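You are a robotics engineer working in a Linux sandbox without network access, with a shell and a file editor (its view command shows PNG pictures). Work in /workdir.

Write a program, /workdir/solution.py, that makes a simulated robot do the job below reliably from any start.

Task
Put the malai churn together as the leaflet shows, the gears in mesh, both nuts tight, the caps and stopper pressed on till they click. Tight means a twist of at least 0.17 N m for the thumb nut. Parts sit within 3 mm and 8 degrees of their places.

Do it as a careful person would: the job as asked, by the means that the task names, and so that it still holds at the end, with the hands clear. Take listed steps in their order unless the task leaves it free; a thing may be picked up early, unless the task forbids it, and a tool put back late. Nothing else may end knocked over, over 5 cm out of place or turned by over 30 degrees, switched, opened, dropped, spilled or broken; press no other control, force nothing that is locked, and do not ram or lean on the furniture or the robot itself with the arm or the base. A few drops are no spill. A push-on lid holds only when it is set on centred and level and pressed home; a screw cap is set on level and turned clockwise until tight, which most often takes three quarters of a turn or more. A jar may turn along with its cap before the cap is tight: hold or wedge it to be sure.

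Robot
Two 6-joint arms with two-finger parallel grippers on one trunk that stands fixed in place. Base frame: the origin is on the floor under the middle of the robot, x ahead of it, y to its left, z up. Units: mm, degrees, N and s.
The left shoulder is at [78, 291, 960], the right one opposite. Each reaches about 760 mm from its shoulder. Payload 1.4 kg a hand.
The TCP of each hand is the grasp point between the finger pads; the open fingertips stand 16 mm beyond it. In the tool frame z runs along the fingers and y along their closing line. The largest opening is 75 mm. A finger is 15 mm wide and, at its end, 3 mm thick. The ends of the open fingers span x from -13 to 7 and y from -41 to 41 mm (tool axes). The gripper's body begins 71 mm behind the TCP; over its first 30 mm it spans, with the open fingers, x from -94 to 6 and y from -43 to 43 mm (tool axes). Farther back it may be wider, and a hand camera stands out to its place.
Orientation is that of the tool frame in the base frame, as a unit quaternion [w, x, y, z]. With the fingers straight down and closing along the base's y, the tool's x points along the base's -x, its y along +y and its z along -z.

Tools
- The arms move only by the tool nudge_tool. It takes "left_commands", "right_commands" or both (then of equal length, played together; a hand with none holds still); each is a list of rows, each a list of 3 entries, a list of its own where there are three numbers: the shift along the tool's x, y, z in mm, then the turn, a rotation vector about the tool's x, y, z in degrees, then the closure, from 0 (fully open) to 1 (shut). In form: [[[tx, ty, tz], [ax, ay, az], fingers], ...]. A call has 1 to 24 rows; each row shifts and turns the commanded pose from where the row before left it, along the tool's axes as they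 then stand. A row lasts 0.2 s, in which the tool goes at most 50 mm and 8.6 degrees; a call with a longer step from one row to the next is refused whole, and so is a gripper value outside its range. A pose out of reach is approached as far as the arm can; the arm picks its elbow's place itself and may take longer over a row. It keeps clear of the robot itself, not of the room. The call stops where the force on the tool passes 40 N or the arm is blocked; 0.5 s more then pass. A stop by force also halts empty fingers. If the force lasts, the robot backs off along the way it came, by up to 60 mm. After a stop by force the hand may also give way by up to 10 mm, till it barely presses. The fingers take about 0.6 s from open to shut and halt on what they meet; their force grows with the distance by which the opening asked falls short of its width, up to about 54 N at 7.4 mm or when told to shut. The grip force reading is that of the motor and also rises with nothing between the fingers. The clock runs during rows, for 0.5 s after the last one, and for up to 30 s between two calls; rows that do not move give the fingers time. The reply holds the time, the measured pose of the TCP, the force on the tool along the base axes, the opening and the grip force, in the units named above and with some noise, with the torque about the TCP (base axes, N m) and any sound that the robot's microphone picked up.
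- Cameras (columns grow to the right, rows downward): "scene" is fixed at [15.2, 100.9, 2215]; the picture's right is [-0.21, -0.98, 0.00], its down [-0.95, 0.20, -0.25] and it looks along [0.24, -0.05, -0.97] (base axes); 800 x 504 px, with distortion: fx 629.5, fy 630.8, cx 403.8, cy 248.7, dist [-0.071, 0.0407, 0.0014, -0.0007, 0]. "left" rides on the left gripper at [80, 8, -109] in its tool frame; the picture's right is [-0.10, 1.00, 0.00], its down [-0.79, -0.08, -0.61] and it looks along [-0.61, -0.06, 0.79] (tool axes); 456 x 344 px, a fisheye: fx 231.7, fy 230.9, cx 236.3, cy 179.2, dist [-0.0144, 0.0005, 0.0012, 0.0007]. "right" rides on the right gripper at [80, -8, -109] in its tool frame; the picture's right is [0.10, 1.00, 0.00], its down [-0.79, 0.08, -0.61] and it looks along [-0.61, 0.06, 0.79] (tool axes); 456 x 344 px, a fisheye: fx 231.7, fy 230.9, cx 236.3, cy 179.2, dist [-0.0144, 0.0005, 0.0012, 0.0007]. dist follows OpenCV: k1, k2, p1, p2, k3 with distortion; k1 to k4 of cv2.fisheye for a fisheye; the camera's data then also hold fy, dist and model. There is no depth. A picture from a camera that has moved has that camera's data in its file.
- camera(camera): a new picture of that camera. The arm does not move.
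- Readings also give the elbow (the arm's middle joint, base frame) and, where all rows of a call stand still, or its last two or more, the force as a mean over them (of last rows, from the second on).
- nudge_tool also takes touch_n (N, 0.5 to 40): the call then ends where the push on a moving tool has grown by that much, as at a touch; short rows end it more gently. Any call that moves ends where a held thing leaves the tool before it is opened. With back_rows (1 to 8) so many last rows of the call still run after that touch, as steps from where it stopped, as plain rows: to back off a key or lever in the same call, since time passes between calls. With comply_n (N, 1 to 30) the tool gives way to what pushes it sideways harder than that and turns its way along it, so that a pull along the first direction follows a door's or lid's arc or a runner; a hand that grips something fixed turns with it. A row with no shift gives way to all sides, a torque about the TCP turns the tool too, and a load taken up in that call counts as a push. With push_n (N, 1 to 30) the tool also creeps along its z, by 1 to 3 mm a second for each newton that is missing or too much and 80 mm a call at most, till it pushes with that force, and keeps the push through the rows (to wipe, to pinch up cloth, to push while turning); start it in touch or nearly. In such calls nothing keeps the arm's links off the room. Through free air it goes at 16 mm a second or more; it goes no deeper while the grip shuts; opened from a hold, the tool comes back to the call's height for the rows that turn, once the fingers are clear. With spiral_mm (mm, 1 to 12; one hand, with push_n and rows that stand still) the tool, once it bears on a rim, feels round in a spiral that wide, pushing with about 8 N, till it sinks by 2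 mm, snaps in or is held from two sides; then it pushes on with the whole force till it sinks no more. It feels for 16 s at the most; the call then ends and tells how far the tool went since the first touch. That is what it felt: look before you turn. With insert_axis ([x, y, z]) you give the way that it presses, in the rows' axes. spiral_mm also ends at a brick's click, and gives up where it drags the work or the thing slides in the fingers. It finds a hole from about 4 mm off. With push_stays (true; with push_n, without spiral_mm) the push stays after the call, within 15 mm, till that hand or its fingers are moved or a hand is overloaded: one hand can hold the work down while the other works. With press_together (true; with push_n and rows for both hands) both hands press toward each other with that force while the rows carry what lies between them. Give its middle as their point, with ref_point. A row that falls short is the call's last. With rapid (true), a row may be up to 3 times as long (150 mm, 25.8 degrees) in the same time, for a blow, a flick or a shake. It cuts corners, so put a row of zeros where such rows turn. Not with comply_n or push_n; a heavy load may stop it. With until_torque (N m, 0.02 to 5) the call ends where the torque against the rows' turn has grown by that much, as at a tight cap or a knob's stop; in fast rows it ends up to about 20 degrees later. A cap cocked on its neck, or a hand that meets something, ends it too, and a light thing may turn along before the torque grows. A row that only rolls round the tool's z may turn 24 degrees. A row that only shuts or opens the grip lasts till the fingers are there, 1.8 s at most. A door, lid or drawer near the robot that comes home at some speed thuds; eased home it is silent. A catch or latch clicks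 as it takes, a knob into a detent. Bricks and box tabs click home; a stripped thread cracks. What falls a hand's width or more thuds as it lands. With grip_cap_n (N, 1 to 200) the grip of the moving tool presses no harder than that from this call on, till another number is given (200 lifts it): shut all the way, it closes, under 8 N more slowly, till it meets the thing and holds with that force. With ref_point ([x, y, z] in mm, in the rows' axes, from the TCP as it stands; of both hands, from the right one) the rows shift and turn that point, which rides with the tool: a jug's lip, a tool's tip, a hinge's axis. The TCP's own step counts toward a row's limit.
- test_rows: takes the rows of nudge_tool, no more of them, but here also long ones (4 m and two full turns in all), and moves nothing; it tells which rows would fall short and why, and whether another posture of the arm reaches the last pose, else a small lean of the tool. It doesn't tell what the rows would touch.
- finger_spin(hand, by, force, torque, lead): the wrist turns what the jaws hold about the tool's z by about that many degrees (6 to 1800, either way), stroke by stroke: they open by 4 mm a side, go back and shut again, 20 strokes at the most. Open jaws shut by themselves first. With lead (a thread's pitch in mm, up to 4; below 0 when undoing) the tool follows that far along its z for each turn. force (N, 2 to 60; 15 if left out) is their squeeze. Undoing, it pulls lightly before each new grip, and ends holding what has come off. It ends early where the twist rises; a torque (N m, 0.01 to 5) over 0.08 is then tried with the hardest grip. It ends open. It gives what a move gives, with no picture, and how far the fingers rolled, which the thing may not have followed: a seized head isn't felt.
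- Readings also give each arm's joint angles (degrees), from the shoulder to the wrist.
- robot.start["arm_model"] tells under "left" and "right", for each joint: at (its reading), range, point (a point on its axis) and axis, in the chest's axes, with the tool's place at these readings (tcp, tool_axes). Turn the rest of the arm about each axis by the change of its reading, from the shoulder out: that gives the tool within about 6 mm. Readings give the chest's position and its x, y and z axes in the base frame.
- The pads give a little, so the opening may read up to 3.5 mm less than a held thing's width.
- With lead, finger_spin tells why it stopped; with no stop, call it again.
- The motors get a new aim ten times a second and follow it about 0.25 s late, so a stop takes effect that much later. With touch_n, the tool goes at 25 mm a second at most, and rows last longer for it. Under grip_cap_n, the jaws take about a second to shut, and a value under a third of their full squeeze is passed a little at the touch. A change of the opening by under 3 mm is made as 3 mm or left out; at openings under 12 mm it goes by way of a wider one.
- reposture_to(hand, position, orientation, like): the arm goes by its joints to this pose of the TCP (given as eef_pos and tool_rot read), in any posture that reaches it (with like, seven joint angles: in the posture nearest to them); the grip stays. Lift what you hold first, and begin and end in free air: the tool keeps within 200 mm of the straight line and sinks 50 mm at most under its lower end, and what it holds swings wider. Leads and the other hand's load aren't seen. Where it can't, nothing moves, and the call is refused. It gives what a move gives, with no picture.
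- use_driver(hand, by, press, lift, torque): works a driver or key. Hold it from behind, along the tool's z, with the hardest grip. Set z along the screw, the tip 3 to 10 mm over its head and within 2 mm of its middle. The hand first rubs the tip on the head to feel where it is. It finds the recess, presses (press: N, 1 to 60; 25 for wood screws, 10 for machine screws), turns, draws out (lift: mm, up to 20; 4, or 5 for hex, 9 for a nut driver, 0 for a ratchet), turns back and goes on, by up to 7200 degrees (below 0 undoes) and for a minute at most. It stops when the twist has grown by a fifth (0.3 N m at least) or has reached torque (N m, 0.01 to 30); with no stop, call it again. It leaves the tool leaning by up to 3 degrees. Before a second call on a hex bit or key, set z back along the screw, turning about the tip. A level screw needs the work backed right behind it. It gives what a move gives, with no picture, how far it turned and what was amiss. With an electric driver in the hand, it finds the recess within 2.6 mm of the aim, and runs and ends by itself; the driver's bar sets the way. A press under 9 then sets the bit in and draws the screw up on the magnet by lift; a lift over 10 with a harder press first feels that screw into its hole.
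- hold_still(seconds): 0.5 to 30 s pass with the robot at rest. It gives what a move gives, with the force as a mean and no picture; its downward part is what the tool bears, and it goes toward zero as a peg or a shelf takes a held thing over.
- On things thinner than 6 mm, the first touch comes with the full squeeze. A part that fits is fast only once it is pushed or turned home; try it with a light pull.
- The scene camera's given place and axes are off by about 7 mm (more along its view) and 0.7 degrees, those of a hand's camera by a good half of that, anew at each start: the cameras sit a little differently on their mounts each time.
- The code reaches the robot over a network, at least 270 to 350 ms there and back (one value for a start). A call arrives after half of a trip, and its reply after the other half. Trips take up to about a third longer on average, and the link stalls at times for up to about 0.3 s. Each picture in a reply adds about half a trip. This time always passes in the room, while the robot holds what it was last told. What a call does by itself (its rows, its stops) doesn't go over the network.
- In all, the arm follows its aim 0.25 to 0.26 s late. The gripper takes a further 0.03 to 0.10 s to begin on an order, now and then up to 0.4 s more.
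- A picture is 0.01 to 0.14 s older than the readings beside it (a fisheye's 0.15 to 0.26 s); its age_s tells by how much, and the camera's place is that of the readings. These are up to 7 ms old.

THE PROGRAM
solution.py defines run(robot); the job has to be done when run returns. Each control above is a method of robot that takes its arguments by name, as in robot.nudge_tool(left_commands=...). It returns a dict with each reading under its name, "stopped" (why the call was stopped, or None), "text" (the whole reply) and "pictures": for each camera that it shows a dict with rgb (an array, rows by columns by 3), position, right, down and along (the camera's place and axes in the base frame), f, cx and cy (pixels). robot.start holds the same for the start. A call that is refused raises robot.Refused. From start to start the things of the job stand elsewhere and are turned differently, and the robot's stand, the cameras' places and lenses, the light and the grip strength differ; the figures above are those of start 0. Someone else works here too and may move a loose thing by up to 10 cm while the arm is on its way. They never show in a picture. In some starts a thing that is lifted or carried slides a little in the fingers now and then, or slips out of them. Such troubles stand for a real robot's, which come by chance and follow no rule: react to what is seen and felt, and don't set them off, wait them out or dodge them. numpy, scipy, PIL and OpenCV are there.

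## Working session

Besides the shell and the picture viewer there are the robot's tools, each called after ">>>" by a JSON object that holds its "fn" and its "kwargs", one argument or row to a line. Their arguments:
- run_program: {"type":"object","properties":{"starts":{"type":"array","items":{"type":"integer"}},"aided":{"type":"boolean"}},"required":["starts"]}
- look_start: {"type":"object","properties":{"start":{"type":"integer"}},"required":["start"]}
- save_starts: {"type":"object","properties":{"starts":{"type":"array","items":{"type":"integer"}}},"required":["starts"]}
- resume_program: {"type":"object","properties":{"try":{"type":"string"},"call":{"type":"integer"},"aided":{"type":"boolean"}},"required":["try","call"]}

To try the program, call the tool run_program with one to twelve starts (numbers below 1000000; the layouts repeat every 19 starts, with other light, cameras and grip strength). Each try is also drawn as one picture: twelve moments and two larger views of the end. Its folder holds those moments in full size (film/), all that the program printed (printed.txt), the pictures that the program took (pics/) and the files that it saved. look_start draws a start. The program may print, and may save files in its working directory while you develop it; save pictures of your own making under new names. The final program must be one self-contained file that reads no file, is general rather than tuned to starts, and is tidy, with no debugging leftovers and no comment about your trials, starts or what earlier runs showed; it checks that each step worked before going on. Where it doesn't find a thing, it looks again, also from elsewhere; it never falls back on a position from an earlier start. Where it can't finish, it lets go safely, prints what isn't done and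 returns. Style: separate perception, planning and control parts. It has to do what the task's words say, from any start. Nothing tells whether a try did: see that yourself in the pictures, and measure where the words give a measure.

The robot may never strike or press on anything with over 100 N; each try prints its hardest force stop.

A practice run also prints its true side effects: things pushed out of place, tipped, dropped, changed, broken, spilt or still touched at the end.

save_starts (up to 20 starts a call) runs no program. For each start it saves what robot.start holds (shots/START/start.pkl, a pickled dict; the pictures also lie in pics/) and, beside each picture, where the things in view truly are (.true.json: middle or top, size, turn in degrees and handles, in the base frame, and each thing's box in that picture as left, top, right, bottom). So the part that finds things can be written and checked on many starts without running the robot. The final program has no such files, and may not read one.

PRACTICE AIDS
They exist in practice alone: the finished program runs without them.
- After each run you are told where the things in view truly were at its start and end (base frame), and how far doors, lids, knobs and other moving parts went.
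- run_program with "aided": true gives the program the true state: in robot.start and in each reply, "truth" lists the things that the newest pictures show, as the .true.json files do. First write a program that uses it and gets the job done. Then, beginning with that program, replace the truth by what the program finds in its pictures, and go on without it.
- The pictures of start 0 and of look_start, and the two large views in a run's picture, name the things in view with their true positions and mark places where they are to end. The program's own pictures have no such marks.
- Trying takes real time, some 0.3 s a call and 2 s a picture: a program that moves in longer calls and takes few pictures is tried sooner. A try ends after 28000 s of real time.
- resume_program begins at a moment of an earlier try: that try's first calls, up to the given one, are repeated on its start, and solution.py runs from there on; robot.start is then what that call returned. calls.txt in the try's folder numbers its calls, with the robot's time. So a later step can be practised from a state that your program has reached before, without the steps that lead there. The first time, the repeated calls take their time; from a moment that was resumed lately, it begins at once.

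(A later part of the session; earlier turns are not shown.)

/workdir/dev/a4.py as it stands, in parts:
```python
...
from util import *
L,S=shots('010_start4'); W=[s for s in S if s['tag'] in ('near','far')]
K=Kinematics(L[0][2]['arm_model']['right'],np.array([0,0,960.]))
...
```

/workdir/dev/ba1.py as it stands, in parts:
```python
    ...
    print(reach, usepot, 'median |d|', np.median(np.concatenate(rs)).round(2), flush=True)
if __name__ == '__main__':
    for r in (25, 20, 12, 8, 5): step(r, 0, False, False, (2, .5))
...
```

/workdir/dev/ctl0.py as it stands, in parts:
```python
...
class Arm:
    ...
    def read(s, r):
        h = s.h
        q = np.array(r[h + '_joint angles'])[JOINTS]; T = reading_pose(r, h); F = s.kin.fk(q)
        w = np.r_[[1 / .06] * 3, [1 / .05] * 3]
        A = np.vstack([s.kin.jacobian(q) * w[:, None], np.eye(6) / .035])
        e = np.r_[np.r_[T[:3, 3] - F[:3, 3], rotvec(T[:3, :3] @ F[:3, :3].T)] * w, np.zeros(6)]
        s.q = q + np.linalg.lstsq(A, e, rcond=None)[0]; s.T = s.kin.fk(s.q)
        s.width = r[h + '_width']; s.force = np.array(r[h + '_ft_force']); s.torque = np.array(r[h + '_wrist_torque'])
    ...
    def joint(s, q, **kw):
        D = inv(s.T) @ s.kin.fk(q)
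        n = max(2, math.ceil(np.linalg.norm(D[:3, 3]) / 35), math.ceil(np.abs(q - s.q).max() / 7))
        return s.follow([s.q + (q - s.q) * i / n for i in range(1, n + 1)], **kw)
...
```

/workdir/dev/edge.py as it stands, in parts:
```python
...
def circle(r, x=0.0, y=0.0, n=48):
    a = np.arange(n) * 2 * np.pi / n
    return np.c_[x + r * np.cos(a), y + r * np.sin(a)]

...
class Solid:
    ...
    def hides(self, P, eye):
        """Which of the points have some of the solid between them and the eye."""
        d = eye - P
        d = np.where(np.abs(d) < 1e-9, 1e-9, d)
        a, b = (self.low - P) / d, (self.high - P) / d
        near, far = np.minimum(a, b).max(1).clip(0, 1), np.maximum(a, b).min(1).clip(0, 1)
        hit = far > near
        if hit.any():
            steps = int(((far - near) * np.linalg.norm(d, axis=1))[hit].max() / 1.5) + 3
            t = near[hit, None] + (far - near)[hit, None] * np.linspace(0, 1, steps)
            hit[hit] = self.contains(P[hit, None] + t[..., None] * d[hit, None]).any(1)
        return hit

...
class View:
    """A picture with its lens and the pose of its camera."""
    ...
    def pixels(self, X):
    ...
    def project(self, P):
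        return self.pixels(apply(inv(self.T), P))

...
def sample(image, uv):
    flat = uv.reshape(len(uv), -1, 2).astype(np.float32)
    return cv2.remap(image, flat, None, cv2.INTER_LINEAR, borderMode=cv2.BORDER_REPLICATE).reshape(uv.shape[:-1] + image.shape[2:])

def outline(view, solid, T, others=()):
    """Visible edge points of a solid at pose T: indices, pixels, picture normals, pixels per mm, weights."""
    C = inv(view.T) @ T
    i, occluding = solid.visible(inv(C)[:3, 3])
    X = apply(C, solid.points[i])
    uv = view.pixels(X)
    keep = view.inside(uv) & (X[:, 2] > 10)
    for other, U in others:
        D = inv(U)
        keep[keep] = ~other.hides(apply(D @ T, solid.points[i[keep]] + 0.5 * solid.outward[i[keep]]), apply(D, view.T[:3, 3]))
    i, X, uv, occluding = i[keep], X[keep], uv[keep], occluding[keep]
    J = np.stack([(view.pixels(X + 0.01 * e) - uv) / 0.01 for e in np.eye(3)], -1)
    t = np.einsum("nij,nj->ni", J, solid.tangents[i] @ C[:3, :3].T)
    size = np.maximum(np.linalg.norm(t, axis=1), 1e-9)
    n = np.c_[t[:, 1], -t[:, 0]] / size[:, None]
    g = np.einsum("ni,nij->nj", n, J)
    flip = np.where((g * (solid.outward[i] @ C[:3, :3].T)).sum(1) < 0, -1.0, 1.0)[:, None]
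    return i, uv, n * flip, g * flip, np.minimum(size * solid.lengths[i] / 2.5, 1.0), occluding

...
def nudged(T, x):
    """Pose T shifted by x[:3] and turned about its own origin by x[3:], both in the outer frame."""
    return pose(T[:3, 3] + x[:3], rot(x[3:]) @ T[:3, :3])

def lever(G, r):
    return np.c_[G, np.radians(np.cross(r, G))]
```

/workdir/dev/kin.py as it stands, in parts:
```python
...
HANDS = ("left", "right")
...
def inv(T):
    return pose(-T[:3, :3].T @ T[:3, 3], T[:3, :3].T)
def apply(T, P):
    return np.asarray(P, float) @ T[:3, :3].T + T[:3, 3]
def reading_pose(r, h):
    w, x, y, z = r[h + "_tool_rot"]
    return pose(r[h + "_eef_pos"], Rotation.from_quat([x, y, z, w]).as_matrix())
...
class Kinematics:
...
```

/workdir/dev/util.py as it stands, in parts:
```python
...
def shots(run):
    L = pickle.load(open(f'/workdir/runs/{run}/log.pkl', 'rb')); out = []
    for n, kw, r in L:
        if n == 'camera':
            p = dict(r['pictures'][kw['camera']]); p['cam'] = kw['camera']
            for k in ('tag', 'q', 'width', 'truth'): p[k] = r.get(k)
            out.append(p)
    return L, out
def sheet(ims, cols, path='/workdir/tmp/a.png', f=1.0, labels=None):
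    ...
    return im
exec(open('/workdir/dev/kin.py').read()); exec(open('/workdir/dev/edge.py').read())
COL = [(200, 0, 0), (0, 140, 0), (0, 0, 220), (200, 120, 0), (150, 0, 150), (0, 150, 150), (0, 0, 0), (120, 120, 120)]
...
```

View /workdir/tmp/a.png

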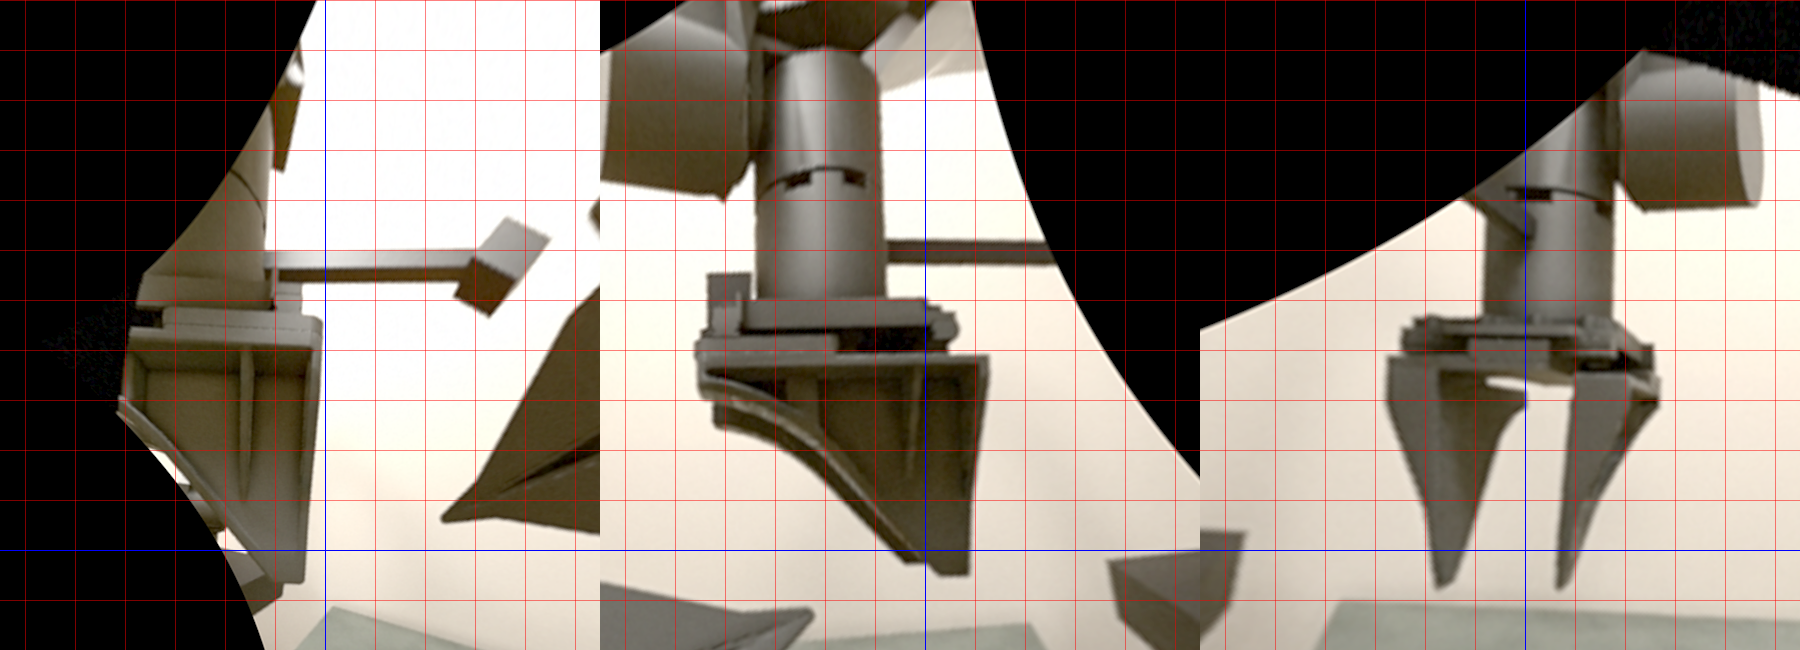

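```bash
cd /workdir; cat > dev/fin.py <<'E'
import sys; sys.path.insert(0,'/workdir/dev')
from util import *
ZS=np.array([16,12,6,-2,-12,-22,-32,-42,-50.])
def wire(P):
    # P: levels x (xf, xn, yi, yo)
    far=np.c_[P[:,0],P[:,2],ZS][::-1]; near=np.c_[P[:,1],P[:,3],ZS]
    return np.vstack([far,[[P[0,1],P[0,2],16]],near])
CNT=None
def samples(P,w):
    global CNT
    W=wire(P)
    if CNT is None: CNT=np.maximum(2,np.round(np.linalg.norm(np.diff(W,axis=0),axis=1)/1.2)).astype(int)
    pts=np.vstack([a+(b-a)*((np.arange(n)+.5)/n)[:,None] for a,b,n in zip(W,W[1:],CNT)]); tan=np.repeat(np.diff(W,axis=0),CNT,0)
    pts=pts+[0,w/2,0]
    return np.vstack([pts,pts*[1,-1,1]]),np.vstack([tan,-tan*[1,-1,1]])
def seek(v,C,pts,tan,reach):
    X=apply(inv(C),pts); uv=v.pixels(X); J=np.stack([(v.pixels(X+.01*e)-uv)/.01 for e in np.eye(3)],-1)
    t=np.einsum('nij,nj->ni',J,tan@C[:3,:3]); t/=np.linalg.norm(t,axis=1)[:,None]; n=np.c_[t[:,1],-t[:,0]]
    s=np.arange(-reach-1,reach+1.01,.5); pr=sample(v.gray,uv[:,None]+s[:,None]*n[:,None])
    sl=np.maximum(pr[:,2:]-pr[:,:-2],0); mid=sl[:,1:-1]; pk=(mid>=sl[:,:-2])&(mid>sl[:,2:]); s=s[2:-2]
    dark=np.exp(-np.maximum(pr[:,:-4]-70,0)/30)
    k=np.argmax(pk*mid/(mid+15)*dark*np.exp(-.5*(s/(.8*reach))**2),1); r=np.arange(len(k)); a,b,c=sl[r,k],sl[r,k+1],sl[r,k+2]
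    d=s[k]+.25*(a-c)/np.minimum(a-2*b+c,-1e-6); w=pk[r,k]*b*b/(b*b+12**2)
    return np.einsum('ni,nij->nj',n,J)@C[:3,:3].T,np.where(w>0,d,0),w,uv
def prep(p,w):
    v=View(p); v.gray=v.smooth.mean(2); v.w=w; return v
P=np.c_[-7-(16-ZS)*.8,np.full(9,7.),np.maximum(0,(6-ZS)*.03),3+(16-ZS)*.28]
groups=[]
for run in ('007_start4','007_start12','010_start4'):
    L,S=shots(run); st=L[0][2]
    for h in HANDS:
        C0=inv(reading_pose(st,h))@View(st['pictures'][h]).T
        groups.append(dict(h=h,C0=C0,x=np.zeros(6),V=[prep(s['pictures'][h] if 0 else s,s['width'][h]) for s in S if s['cam']==h and isinstance(s['tag'],tuple) and s['tag'][0]=='width' and s['tag'][1]>15]))
ng=len(groups)
for n in range(19):
    st=pickle.load(open(f'shots/{n}/start.pkl','rb'))
    for h in HANDS:
        groups.append(dict(h=h,C0=inv(reading_pose(st,h))@View(st['pictures'][h]).T,x=np.zeros(6),V=[prep(st['pictures'][h],st[h+'_width'])]))
PR=1/np.r_[[3]*3,[.4]*3]**2
def step(G,reach,shape):
    global P
    N=P.size; H=np.zeros((N,N)); b=np.zeros(N); back=[]; rs=[]
    for g in G:
        C=nudged(g['C0'],g['x']); A=[];D=[];Wt=[]
        for v in g['V']:
            pts,tan=samples(P,v.w); Gd,d,w,uv=seek(v,C,pts,tan,reach)
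            dP=[((samples(P+1e-3*e.reshape(P.shape),v.w)[0]-pts)*1e3*Gd).sum(1) for e in np.eye(N)] if shape else np.zeros((N,len(d)))
            A.append(np.c_[np.array(dP).T,-lever(Gd,pts-C[:3,3])]); D.append(d); c=reach/4; Wt.append(w/(1+(d/c)**2)/max(c,.5)**2/2); rs.append(np.abs(d[w>.3]))
        A,d,w=np.vstack(A),np.concatenate(D),np.concatenate(Wt); Hv=(A.T*w)@A; bv=(A.T*w)@d
        Hx=np.linalg.inv(Hv[N:,N:]+np.diag(PR)); bx=bv[N:]-PR*g['x']; g['cov']=Hx
        H+=Hv[:N,:N]-Hv[:N,N:]@Hx@Hv[N:,:N]; b+=bv[:N]-Hv[:N,N:]@Hx@bx; back.append((Hx,bx,Hv[N:,:N]))
    x=np.linalg.solve(H+np.eye(N)/1.5**2,b) if shape else np.zeros(N); P=P+x.reshape(P.shape)
    for g,(Hx,bx,B) in zip(G,back): g['x']=g['x']+Hx@(bx-B@x)
    print(reach,np.median(np.concatenate(rs)).round(3),flush=True)
if __name__=='__main__':
    for r in (20,14,10,7): step(groups[:ng],r,False)
    for r in (7,5,4,3,3,2,2): step(groups[:ng],r,True)
    for r in (24,18,14,10,7,5,4,3): step(groups,r,False)
    for r in (3,2,2,2,2,2,2,2): step(groups,r,True)
    print(np.c_[ZS,P]); X=np.array([g['x'] for g in groups]); print(X[:ng]); print(X[ng::2].mean(0),X[ng+1::2].mean(0),X[ng:].std(0)); print(np.sqrt(np.diag(groups[0]['cov'])),np.sqrt(np.diag(groups[-1]['cov'])))
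    ims=[]
    for g,i in ((groups[0],0),(groups[1],3),(groups[2],2),(groups[10],0)):
        v=g['V'][i]; uv=seek(v,nudged(g['C0'],g['x']),*samples(P,v.w),2)[3]; im=cv2.resize(v.rgb,None,fx=3,fy=3,interpolation=cv2.INTER_CUBIC)
        for u in uv: cv2.circle(im,tuple(np.round(((u+.5)*3-.5)*8).astype(int)),6,(255,0,255),-1,cv2.LINE_AA,3)
        ims.append(im[390:840,260:1180])
    sheet(ims,2); pickle.dump((P,X),open('tmp/fin.pkl','wb'))
E
time python3 dev/fin.py | tail -24
```

```text
2 0.113
2 0.113
2 0.112
2 0.111
2 0.111
2 0.112
2 0.111
[[ 16.    -5.72   5.24   0.33   2.79]
 [ 12.    -9.1    5.9    0.27   3.2 ]
 [  6.   -14.16   5.63   0.17   4.44]
 [ -2.   -21.48   5.59   0.43   5.86]
 [-12.   -30.23   5.81   1.03   7.53]
 [-22.   -38.68   5.84   1.52  11.66]
 [-32.   -47.94   5.82   2.15  15.86]
 [-42.   -58.03   5.73   2.99  20.15]
 [-50.   -65.8    6.05   1.44  23.01]]
[[-8.28 -0.37  6.78 -0.54  0.02 -0.18]
 [ 5.22  4.98 -0.33 -0.3   0.02 -0.09]
 [ 5.42 -1.61 -3.12  0.13 -0.03 -0.12]
 [ 0.61  3.33  4.6  -0.34 -0.08  0.34]
 [-8.15 -0.42  6.69 -0.56  0.02 -0.2 ]
 [ 5.47  4.91 -0.62 -0.3  -0.01 -0.11]]
[-0.15  0.32  0.85 -0.11  0.    0.02] [ 0.22  0.47  0.1  -0.1   0.01  0.01] [3.23 2.28 4.3  0.23 0.21 0.14]
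[0.09 0.12 0.1  0.03 0.05 0.05] [0.24 0.63 0.27 0.14 0.14 0.21]
real	0m6.832s
user	0m11.095s
sys	0m0.332s
```

View /workdir/tmp/a.png

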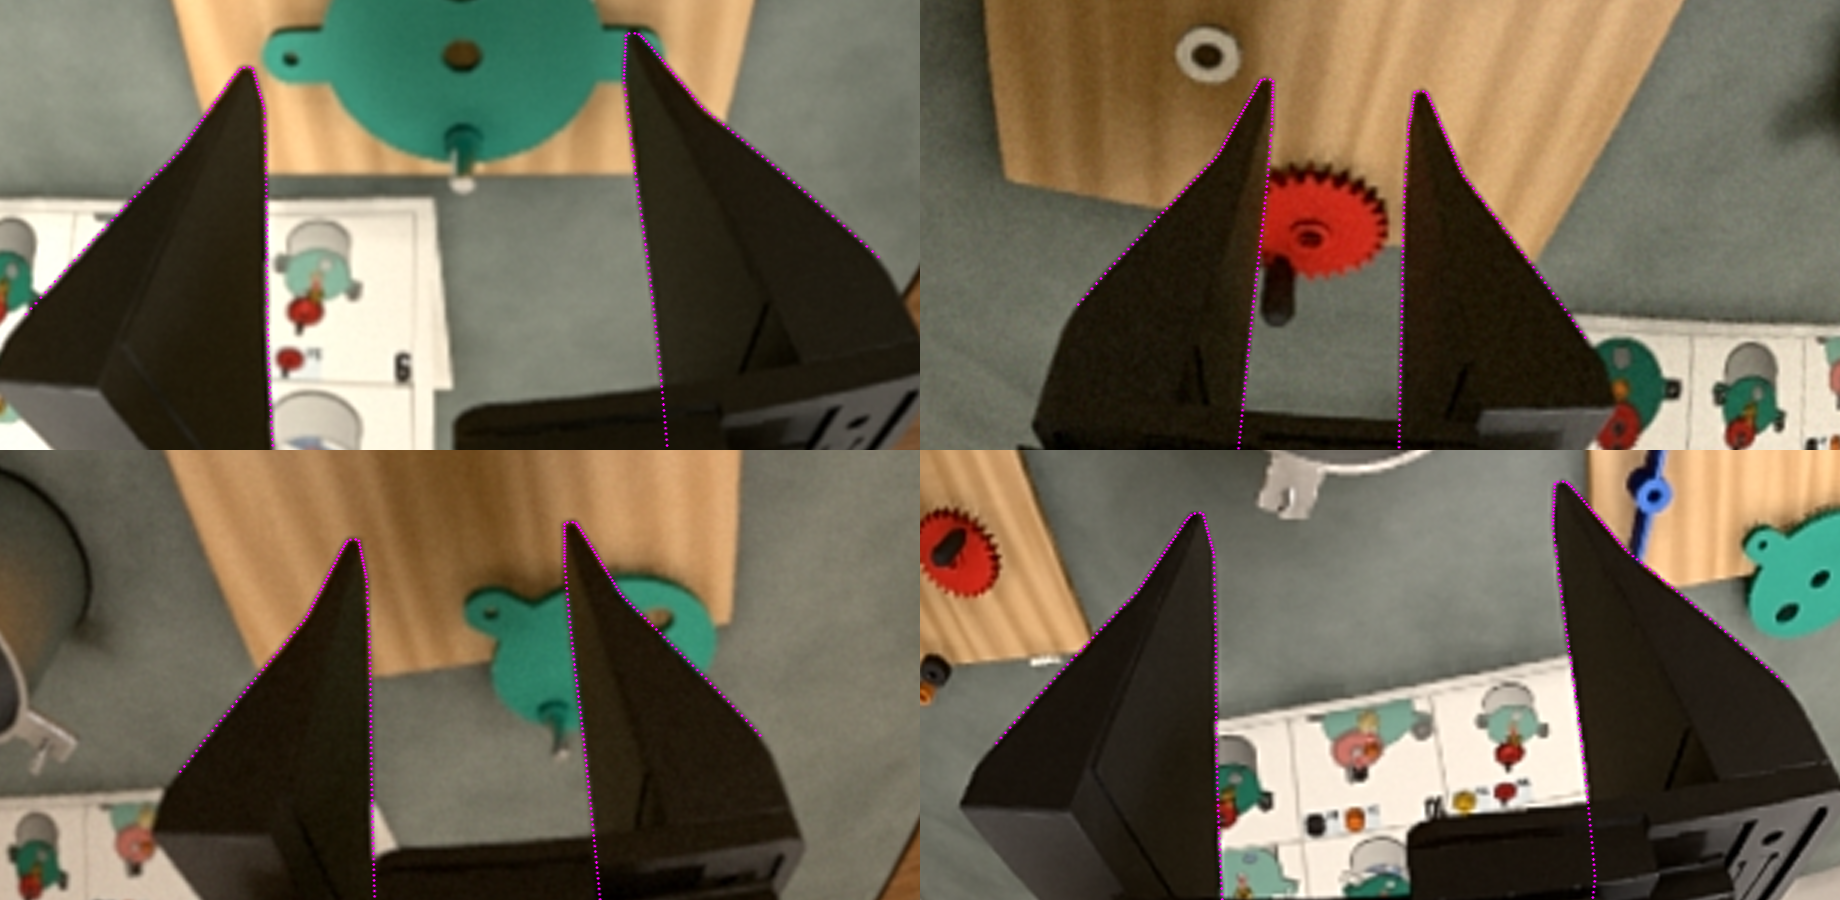

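```bash
cd /workdir; python3 - <<'E'
s=open('dev/fin.py').read()
s=s.replace("v.gray=v.smooth.mean(2);","v.gray=cv2.GaussianBlur(((v.rgb/255.)**GAM).astype(np.float32),(0,0),.6).mean(2)*255;")
s=s.replace("dark=np.exp(-np.maximum(pr[:,:-4]-70,0)/30)","dark=np.exp(-np.maximum(255*(pr[:,:-4]/255)**(1/GAM)-70,0)/30)")
s=s.replace("ZS=np","GAM=float(sys.argv[1]) if len(sys.argv)>1 else 2.2\nZS=np",1)
s=s.replace("b*b/(b*b+12**2)","b*b/(b*b+6**2)")
open('dev/fin.py','w').write(s)
E
python3 dev/fin.py 1.6 | tail -18|head -10;python3 dev/fin.py 2.2 | tail -18
```

```text
2 0.109
[[ 16.    -5.49   5.44   0.16   2.86]
 [ 12.    -9.33   6.     0.17   3.34]
 [  6.   -14.23   5.79   0.04   4.52]
 [ -2.   -21.52   5.68   0.29   5.99]
 [-12.   -30.45   5.93   0.92   7.65]
 [-22.   -38.91   5.98   1.42  11.75]
 [-32.   -48.2    5.93   2.05  15.97]
 [-42.   -58.74   5.82   2.98  20.25]
 [-50.   -63.72   6.13   0.45  23.12]]
2 0.109
[[ 16.    -5.46   5.59   0.04   2.9 ]
 [ 12.    -9.38   6.04   0.07   3.46]
 [  6.   -14.33   5.85  -0.05   4.62]
 [ -2.   -21.54   5.72   0.18   6.1 ]
 [-12.   -30.65   6.03   0.84   7.71]
 [-22.   -38.97   6.05   1.33  11.84]
 [-32.   -48.39   6.     1.98  16.05]
 [-42.   -58.43   5.91   2.77  20.31]
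 [-50.   -62.55   6.21   0.2   23.17]]
[[-8.27 -0.28  7.03 -0.51  0.01 -0.14]
 [ 5.2   4.94 -0.17 -0.32  0.04 -0.09]
 [ 5.62 -1.38 -3.2   0.17 -0.12 -0.04]
 [ 0.88  3.07  4.45 -0.41 -0.22  0.26]
 [-8.2  -0.27  6.97 -0.51  0.01 -0.14]
 [ 5.34  4.85 -0.31 -0.32  0.04 -0.13]]
[-0.19  0.42  1.07 -0.07  0.03  0.04] [ 0.23  0.42  0.34 -0.12  0.    0.  ] [3.24 2.22 4.33 0.23 0.2  0.15]
[0.09 0.12 0.1  0.03 0.06 0.05] [0.24 0.62 0.27 0.14 0.14 0.2 ]
```

```bash
cd /workdir
python3 - <<'E'
import sys; sys.path.insert(0,'dev')
from util import *
for run in ('007_start4','007_start12','005_start15','005_start23'):
    L,S=shots(run); tr={}
    for n,kw,r in L:
        for t in r.get('truth') or []: tr[t['name']]=t
    print([tr.get(k) for k in ('churn leaflet','paddle board')], set(tr)-{t['name'] for t in L[0][2]['truth']})
st=L[0][2]; K=Kinematics(st['arm_model']['left'],np.array([0,0,960.])); print(K.points,K.axes,K.limits,K.tool,K.wrist)
print(st['pictures']['left'].keys(), st['pictures']['left']['position'], st['pictures']['left']['right'])
ims=[]
for n in (0,3,7):
    st=pickle.load(open(f'shots/{n}/start.pkl','rb')); v=View(st['pictures']['scene'])
    x,y=np.mgrid[400:-300:-1.5,600:-600:-1.5]; im=cv2.remap(v.rgb,v.project(np.stack([x,y,np.full_like(x,893)],-1)).astype(np.float32),None,cv2.INTER_CUBIC)
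    for X in range(-200,400,100): im[int((400-X)/1.5)]=[255,0,0]
    for Y in range(-500,600,100): im[:,int((600-Y)/1.5)]=[255,0,0]
    ims.append(im); print(v.T[:3,3])
sheet(ims,3,f=.75)
E
```

```text
[{'name': 'churn leaflet', 'centre': [690.0, 115.0, 873.0], 'size': [420.0, 193.0, 265.0], 'yaw': -88.0, 'tilt': 0, 'foot_top_z': [740.0, 1005.0]}, {'name': 'paddle board', 'centre': [426.0, 337.0, 754.0], 'size': [250.0, 280.0, 29.0], 'yaw': -90.0, 'tilt': 0, 'foot_top_z': [740.0, 769.0]}] {'churn leaflet', 'paddle board'}
[{'name': 'churn leaflet', 'centre': [651.0, -45.0, 873.0], 'size': [420.0, 193.0, 265.0], 'yaw': -90.0, 'tilt': 0, 'foot_top_z': [740.0, 1005.0]}, {'name': 'paddle board', 'centre': [341.0, 267.0, 754.0], 'size': [250.0, 280.0, 29.0], 'yaw': -92.0, 'tilt': 0, 'foot_top_z': [740.0, 769.0]}] {'churn leaflet', 'paddle board'}
[{'name': 'churn leaflet', 'centre': [746.0, -161.0, 873.0], 'size': [420.0, 193.0, 265.0], 'yaw': -98.0, 'tilt': 0, 'foot_top_z': [740.0, 1005.0]}, {'name': 'paddle board', 'centre': [417.0, 220.0, 754.0], 'size': [250.0, 280.0, 29.0], 'yaw': -90.0, 'tilt': 0, 'foot_top_z': [740.0, 769.0]}] {'gear board', 'churn leaflet'}
[{'name': 'churn leaflet', 'centre': [690.0, 115.0, 873.0], 'size': [420.0, 193.0, 265.0], 'yaw': -88.0, 'tilt': 0, 'foot_top_z': [740.0, 1005.0]}, {'name': 'paddle board', 'centre': [426.0, 337.0, 754.0], 'size': [250.0, 280.0, 29.0], 'yaw': -90.0, 'tilt': 0, 'foot_top_z': [740.0, 769.0]}] {'gear board', 'churn leaflet'}
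[[  60.    300.    919.1 ]
 [  80.    299.92  960.  ]
 [  80.02  300.02 1223.97]
 [ 325.04  299.92 1283.96]
 [ 364.56  299.99 1210.  ]
 [ 325.    300.03 1174.73]] [[ 0.  0. -1.]
 [ 0.  1.  0.]
 [ 0.  1. -0.]
 [ 0.  1.  0.]
 [ 1. -0. -0.]
 [ 0.  0.  1.]] [[-148.  173.]
 [ -88.  118.]
 [   2.  175.]
 [ -88.   88.]
 [   2.  178.]
 [-118.  118.]] [[  -1.      0.     -0.    280.98]
 [   0.      1.     -0.    300.02]
 [   0.     -0.     -1.   1043.7 ]
 [   0.      0.      0.      1.  ]] [ 325.  300. 1210.]
dict_keys(['position', 'right', 'down', 'along', 'f', 'cx', 'cy', 'fy', 'dist', 'model', 'age_s', 'rgb']) [ 205.   435.7 1089.4] [0.09 1.   0.01]
[  15.2  100.9 2215. ]
[ 123.6  412.5 1842.5]
[ -64.9  750.9 1221.6]
```

View /workdir/tmp/a.png

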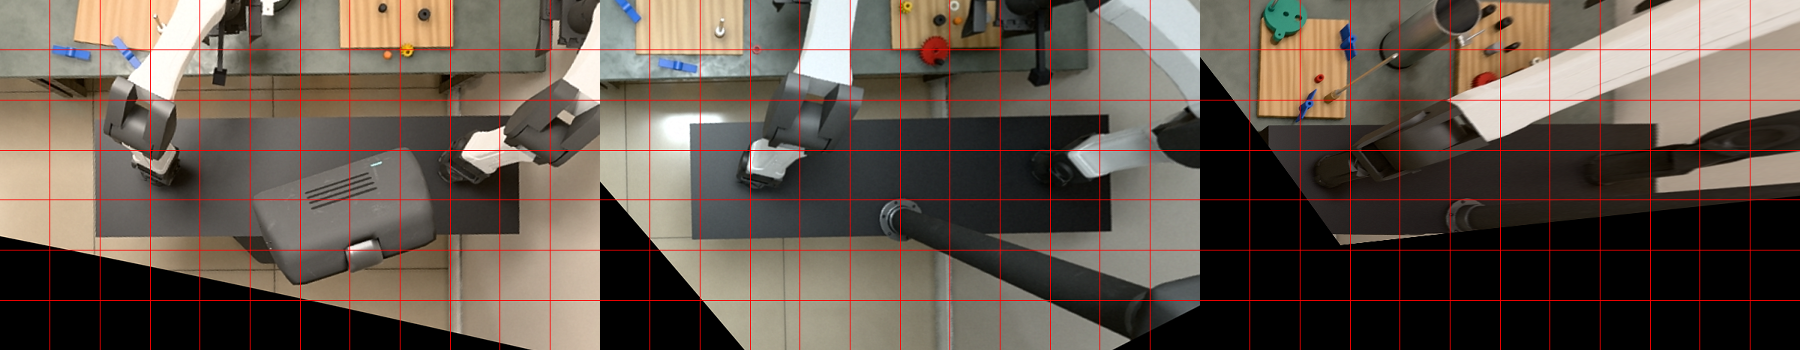

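```bash
mkdir -p /workdir/src; cd /workdir/src; cat > a_geometry.py <<'E'
"""Puts the malai churn together with two arms, guided by the hand cameras.

Parts of this file: geometry, models (the things and the robot), perception, planning, control, the job.
Units: mm, degrees, N. Poses are 4 x 4 matrices in the base frame unless said otherwise.
"""
import itertools
import math

import cv2
import numpy as np
from scipy.spatial.transform import Rotation

# ======================================================================================================
# Geometry
# ======================================================================================================

EX, EY, EZ = np.eye(3)
DOWN = np.diag([-1.0, 1.0, -1.0])


def unit(v):
    v = np.asarray(v, float)
    return v / np.maximum(np.linalg.norm(v, axis=-1, keepdims=True), 1e-12)


def wrap(angle, period=360.0):
    return (angle + period / 2) % period - period / 2


def heading(v):
    return math.degrees(math.atan2(v[1], v[0]))


def angle_between(a, b):
    return math.degrees(math.acos(np.clip(unit(a) @ unit(b), -1, 1)))


def rot(v):
    return cv2.Rodrigues(np.radians(np.asarray(v, float)))[0]


def rotvec(R):
    return np.degrees(cv2.Rodrigues(np.ascontiguousarray(R))[0].ravel())


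def swing(a, b):
    """The smallest rotation that takes direction a to direction b."""
    axis = np.cross(a, b)
    if np.linalg.norm(axis) < 1e-9:
        axis = np.cross(a, [0.6, 0.8, 0.0])
    return rot(unit(axis) * angle_between(a, b))


def pose(p=(0, 0, 0), R=None):
    T = np.eye(4)
    T[:3, 3] = p
    if R is not None:
        T[:3, :3] = R
    return T


def upright(p, yaw=0.0):
    return pose(p, rot(EZ * yaw))


def inv(T):
    return pose(-T[:3, :3].T @ T[:3, 3], T[:3, :3].T)


def apply(T, P):
    return np.asarray(P, float) @ T[:3, :3].T + T[:3, 3]


def shifted(T, d):
    return pose(T[:3, 3] + d, T[:3, :3])


def nudged(T, x):
    """T shifted by x[:3] and turned about its own origin by x[3:], both along the outer axes."""
    return pose(T[:3, 3] + x[:3], rot(x[3:]) @ T[:3, :3])


def difference(T, origin):
    """The x for which nudged(origin, x) is T."""
    return np.concatenate([T[:3, 3] - origin[:3, 3], rotvec(T[:3, :3] @ origin[:3, :3].T)])


def tilt(T):
    return angle_between(T[:3, 2], EZ)


def circle(r, x=0.0, y=0.0, n=36):
    a = np.arange(n) * 2 * np.pi / n
    return np.c_[x + r * np.cos(a), y + r * np.sin(a)]


def hexagon(flats):
    return circle(flats / math.sqrt(3), n=6)


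def rectangle(x0, x1, y0, y1):
    return np.array([[x1, y1], [x0, y1], [x0, y0], [x1, y0]], float)


def toothed(teeth, profile):
    """An outline that repeats profile, a list of (share of the pitch, radius)."""
    share, r = np.array(profile).T
    a = (np.arange(teeth)[:, None] + share) * 2 * np.pi / teeth
    return np.c_[(r * np.cos(a)).ravel(), (r * np.sin(a)).ravel()]


def eared(r, reach, half, rounded=False, n=30):
    """The outline of a disc with two opposite tabs along x."""
    a = np.linspace(1, -1, n + 1) * (math.asin(half / r) - np.pi / 2) + np.pi / 2
    end = np.linspace(-np.pi / 2, np.pi / 2, 13)
    tab = np.c_[reach - half + half * np.cos(end), half * np.sin(end)] if rounded else [[reach, -half], [reach, half]]
    side = np.vstack([tab, np.c_[r * np.cos(a), r * np.sin(a)]])
    return np.vstack([side, -side])


def prism(z0, z1, outline, *holes, top=None):
    """A slice of a solid; with top, its outline changes to that one on the way up."""
    return z0, z1, [(outline, outline if top is None else top)] + [(h[::-1], h[::-1]) for h in holes]


class Solid:
    """A union of prisms, kept as points along its edges and as a stack of distance maps."""

    def __init__(self, *prisms, spacing=1.2, cell=0.25):
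        self.prisms, self.cell = prisms, cell
        self.sample_edges(spacing)
        self.low, self.high = self.points.min(0) - 1, self.points.max(0) + 1
        self.middle = (self.low + self.high) / 2
        self.radius = np.linalg.norm(self.points - self.middle, axis=1).max()
        self.rasterise()
        self.find_exposed_edges()

    def sample_edges(self, spacing):
        rows = []
        for z0, z1, loops in self.prisms:
            for low, high in loops:
                A, B = np.c_[low, np.full(len(low), z0)], np.c_[high, np.full(len(low), z1)]
                side = unit(np.cross(np.roll(A, -1, 0) - A, B - A))
                flat = np.tile(EZ, (len(A), 1))
                for a, b, other in ((A, np.roll(A, -1, 0), -flat), (B, np.roll(B, -1, 0), flat),
                                    (A, B, np.roll(side, 1, 0))):
                    length = np.linalg.norm(b - a, axis=1)
                    count = np.maximum(1, np.round(length / spacing + 0.013)).astype(int)
                    i = np.repeat(np.arange(len(a)), count)
                    t = (np.arange(len(i)) - (np.cumsum(count) - count)[i] + 0.5) / count[i]
                    rows.append(np.c_[a[i] + (b - a)[i] * t[:, None], unit(b - a)[i], side[i], other[i],
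                                      (length / count)[i]])
        rows = np.vstack(rows)
        self.points, self.tangents, self.n1, self.n2 = (rows[:, i:i + 3].copy() for i in (0, 3, 6, 9))
        self.lengths = rows[:, 12]

    def rasterise(self):
        self.levels = np.unique([z for p in self.prisms for z in p[:2]])
        self.corner = self.low[:2] - 2 * self.cell
        size = np.ceil((self.high - self.low)[:2] / self.cell).astype(int) + 5
        self.volume = np.zeros((len(self.levels) + 1, size[1], size[0]), bool)
        for z0, z1, loops in self.prisms:
            outlines = [np.round(((a + b) / 2 - self.corner) / self.cell * 16).astype(np.int32) for a, b in loops]
            mask = cv2.fillPoly(np.zeros(size[::-1], np.uint8), outlines, 1, shift=4)
            self.volume[np.searchsorted(self.levels, z0) + 1:np.searchsorted(self.levels, z1) + 1] |= mask > 0
        reach = lambda mask: cv2.distanceTransform(mask.astype(np.uint8), cv2.DIST_L2, 5)
        self.maps = np.array([reach(~mask) - reach(mask) for mask in self.volume[1:-1]]) * self.cell

    def find_exposed_edges(self):
        self.sharp = (self.n1 * self.n2).sum(1) < 0.8
        probe = lambda a, b: self.contains(self.points + 2 * self.cell * (a * self.n1 + b * self.n2))
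        corner, beside, below = probe(1, 1), probe(1, -1), probe(-1, 1)
        level = np.abs(self.tangents[:, 2]) < 1e-6
        standing = self.sharp & corner & ~beside & level
        self.exposed = standing | ~(corner | self.sharp & (beside | below))
        self.n2[standing] *= -1
        self.outward = unit(self.n1 + self.n2)
        self.concave = standing | self.sharp & ~level & (np.cross(self.n2, self.n1)[:, 2] < 0)

    def cells(self, P):
        at = (P[..., :2] - self.corner) / self.cell
        held = np.clip(at, 0, np.array(self.volume.shape[:0:-1]) - 1)
        return np.rint(held[..., 1]).astype(int), np.rint(held[..., 0]).astype(int), (at - held) * self.cell

    def contains(self, P):
        row, column, _ = self.cells(P)
        return self.volume[np.searchsorted(self.levels, P[..., 2]), row, column]

    def distance(self, P):
        """Signed distance of each point from the solid."""
        row, column, beyond = self.cells(P)
        flat, beyond = self.maps[:, row, column], np.linalg.norm(beyond, axis=1)
        flat = np.where(beyond > 0, np.hypot(flat, beyond), flat)
        height = np.maximum(self.levels[:-1, None] - P[:, 2], P[:, 2] - self.levels[1:, None])
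        return (np.hypot(np.maximum(flat, 0), np.maximum(height, 0)) + np.minimum(np.maximum(flat, height), 0)).min(0)

    def hides(self, P, eye):
        """Which of the points have some of the solid between them and the eye."""
        d = eye - P
        d = np.where(np.abs(d) < 1e-9, 1e-9, d)
        a, b = (self.low - P) / d, (self.high - P) / d
        near, far = np.minimum(a, b).max(1).clip(0, 1), np.maximum(a, b).min(1).clip(0, 1)
        hit = far > near
        if hit.any():
            steps = int(((far - near) * np.linalg.norm(d, axis=1))[hit].max() / 1.5) + 3
            t = near[hit, None] + (far - near)[hit, None] * np.linspace(0, 1, steps)
            hit[hit] = self.contains(P[hit, None] + t[..., None] * d[hit, None]).any(1)
        return hit

    def visible(self, eye):
        """Indices of the edge points seen from the eye, and which of them lie on an occluding edge."""
        d = eye - self.points
        f1, f2 = (d * self.n1).sum(1) > 0, (d * self.n2).sum(1) > 0
        i = np.flatnonzero(((f1 != f2) & ~self.concave | self.sharp & f1 & f2) & self.exposed)
        i = i[~self.hides(self.points[i] + 2 * self.cell * self.outward[i], eye)]
        return i, f1[i] != f2[i]


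class Body:
    """A solid at a pose."""

    def __init__(self, name, solid, T):
        self.name, self.solid, self.T = name, solid, T

    @property
    def middle(self):
        return apply(self.T, self.solid.middle)

    def at(self, T):
        return Body(self.name, self.solid, T)

    def distance(self, P):
        return self.solid.distance(apply(inv(self.T), P))


E
cat > c_robot.py <<'E'
# ======================================================================================================
# Models: the robot
# ======================================================================================================

HANDS = ("left", "right")
REAL_JOINTS = [0, 1, 3, 4, 5, 6]
SQUARE = np.array([0.0, 0.0, 90.0, 90.0, 90.0, 0.0])  # the posture in which all axes lie along the base's
OPEN = 75.0
TIP = 16.0

# A finger, level by level from its tip: z, far x, near x, inner y and outer y (y from the pad).
FINGER = np.array([
    [16, -5.5, 5.6, 0.0, 2.9], [12, -9.4, 6.0, 0.0, 3.5], [6, -14.3, 5.9, 0.0, 4.6], [-2, -21.5, 5.8, 0.2, 6.1],
    [-12, -30.6, 6.0, 0.8, 7.7], [-22, -39.0, 6.0, 1.3, 11.8], [-32, -48.4, 6.0, 2.0, 16.0],
    [-42, -58.4, 6.0, 2.8, 20.3], [-50, -74.0, 6.0, 3.0, 23.2], [-56, -92.0, 6.0, 3.0, 24.5],
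    [-80, -92.0, 6.0, 3.0, 28.0]])


def finger_balls():
    balls, z = [], TIP - 1.3
    while z > -66:
        far, near, inner, outer = (np.interp(-z, -FINGER[:, 0], FINGER[:, k]) for k in range(1, 5))
        r = (outer - inner) / 2
        count = math.ceil((near - far - 2 * r) / (1.3 * r)) + 1
        balls += [[x, inner + r, z, 1.15 * r] for x in np.linspace(far + r, near - r, count)]
        z -= 1.3 * r
    return np.array(balls)


FINGER_BALLS = finger_balls()
PALM_BALLS = np.array([[x, y, -88, 20] for x in (-80, -56, -32, -8) for y in (-30, -10, 10, 30)]
                      + [[-44, 0, z, 36] for z in (-110, -140, -170)]
                      + [[x, 0, -118, 18] for x in (0, 20, 40, 60)] + [[80, 0, -116, 28]], float)


def hand_balls(width):
    """Balls (x, y, z, radius) that cover the hand, in the tool frame."""
    finger = FINGER_BALLS + [0, width / 2, 0, 0]
    return np.vstack([finger, finger * [1, -1, 1, 1], PALM_BALLS])


def carried(T, balls):
    return np.c_[apply(T, balls[:, :3]), balls[:, 3]]


class Kinematics:
    """One arm. Its errors are six joint offsets, the give of four joints under gravity, and the pose of its foot."""

    USUAL_ERRORS = np.array([0, 0, 0, 0, 0, 0, 0.06, 0.03, 0.24, 0.2, 0, 0, 0, 0, -1.0, 0])
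    ERROR_SPREAD = np.array([1, 1, 1, 2, 2, 2, 0.03, 0.03, 0.1, 0.1, 4, 3, 3, 0.3, 0.4, 0.3])
    MASSES = np.array([1.0, 1.0, 0.4, 0.4, 0.7])

    def __init__(self, model, chest):
        self.limits = np.array(model["range"])[REAL_JOINTS]
        self.zero = np.array(model["at"])[REAL_JOINTS]
        self.axes = unit(np.array(model["axis"])[REAL_JOINTS])
        self.points = np.array(model["point"])[REAL_JOINTS] + chest
        self.tool = pose(model["tcp"] + chest, Rotation.from_matrix(np.array(model["tool_axes"]).T).as_matrix())
        self.tool, axes, self.points = self.chain(SQUARE)
        self.axes, self.zero = np.round(axes), SQUARE
        self.foot = self.points[0]
        self.wrist = np.array([self.points[5, 0], self.foot[1], self.points[4, 2]])
        self.errors = self.USUAL_ERRORS.copy()

    def chain(self, q):
        """The tool's pose as the robot reads it, and each joint's axis and a point on it."""
        R, p = np.eye(3), np.zeros(3)
        axes, points = np.empty((6, 3)), np.empty((6, 3))
        for j, angle in enumerate(q - self.zero):
            axes[j], points[j] = R @ self.axes[j], R @ self.points[j] + p
            R = R @ rot(self.axes[j] * angle)
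            p = points[j] - R @ self.points[j]
        return pose(p, R) @ self.tool, axes, points

    def nominal(self, q):
        return self.chain(q)[0]

    def jacobian(self, q, point=(0, 0, 0)):
        """Shift of a point of the tool, and turn of the tool, for a degree of each joint."""
        T, axes, points = self.chain(q)
        return np.vstack([np.radians(np.cross(axes, apply(T, point) - points)).T, axes.T])

    def gravity(self, q):
        """The torque of the arm's own weight about each joint, in N m."""
        T, axes, p = self.chain(q)
        centres = np.array([(p[1] + p[2]) / 2, (p[2] + p[3]) / 2, p[3], p[4], apply(T, [-44, 0, -100])])
        beyond = np.triu(np.ones((6, 5)), -1) * self.MASSES
        arm = beyond @ centres - beyond.sum(1)[:, None] * p
        return (arm[:, 0] * axes[:, 1] - arm[:, 1] * axes[:, 0]) * 9.81e-3

    def deviation(self, load, errors):
        return errors[:6] + np.concatenate([[0], errors[6:10], [0]]) * load

    def footing(self, errors):
        return nudged(pose(self.foot), errors[10:]) @ pose(-self.foot)

    def fk(self, q, errors=None, load=None):
        """Where the tool truly is at these joint readings."""
        errors = self.errors if errors is None else errors
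        load = self.gravity(q) if load is None else load
        return self.footing(errors) @ self.nominal(q + self.deviation(load, errors))

    def ik(self, T, margin=5.0):
        """The joint readings that truly bring the tool to T, or None."""
        M = inv(self.footing(self.errors)) @ T @ inv(self.tool)
        w = apply(M, self.wrist) - self.foot
        azimuth = math.atan2(w[1], w[0])
        R = rot(-EZ * math.degrees(azimuth)) @ M[:3, :3]
        pitch, side, roll = math.atan2(R[0, 2], R[2, 2]), -math.asin(R[1, 2]), math.atan2(R[1, 0], R[1, 1])
        flat = lambda v: complex(v[0], -v[2])
        upper, fore = flat(self.points[2] - self.points[1]), flat(self.points[3] - self.points[2])
        span = (complex(math.hypot(w[0], w[1]), -w[2]) - flat(self.points[1] - self.foot)
                - flat(self.wrist - self.points[3]) * np.exp(1j * pitch))
        stretch = (abs(span) ** 2 - abs(upper) ** 2 - abs(fore) ** 2) / (2 * abs(upper) * abs(fore))
        if abs(stretch) > math.cos(math.radians(15 + 3 * margin)):
            return None
        elbow = math.acos(stretch) - np.angle(fore / upper)
        shoulder = np.angle(span / (upper + fore * np.exp(1j * elbow)))
        turns = np.degrees([azimuth, shoulder, elbow, pitch - shoulder - elbow, side, roll])
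        q = SQUARE + self.axes.sum(1) * wrap(turns)
        q = q - self.deviation(self.gravity(q), self.errors)
        return q if np.all((q > self.limits[:, 0] + margin) & (q < self.limits[:, 1] - margin)) else None

    def link_balls(self, q):
        """Balls (x, y, z, radius) that cover the arm from the elbow to the wrist."""
        _, axes, p = self.chain(q + self.errors[:6])
        wrist = p[4] + axes[4] * ((p[5] - p[4]) @ axes[4])
        balls = [[*(p[2] + (p[3] - p[2]) * t), 55] for t in (0, 0.25, 0.5, 0.75, 1)]
        balls += [[*wrist, 42], [*(p[4] + 30 * axes[4]), 46], [*((p[3] + p[4]) / 2), 48]]
        return carried(self.footing(self.errors), np.array(balls))


E
```

```text
(no output)
```

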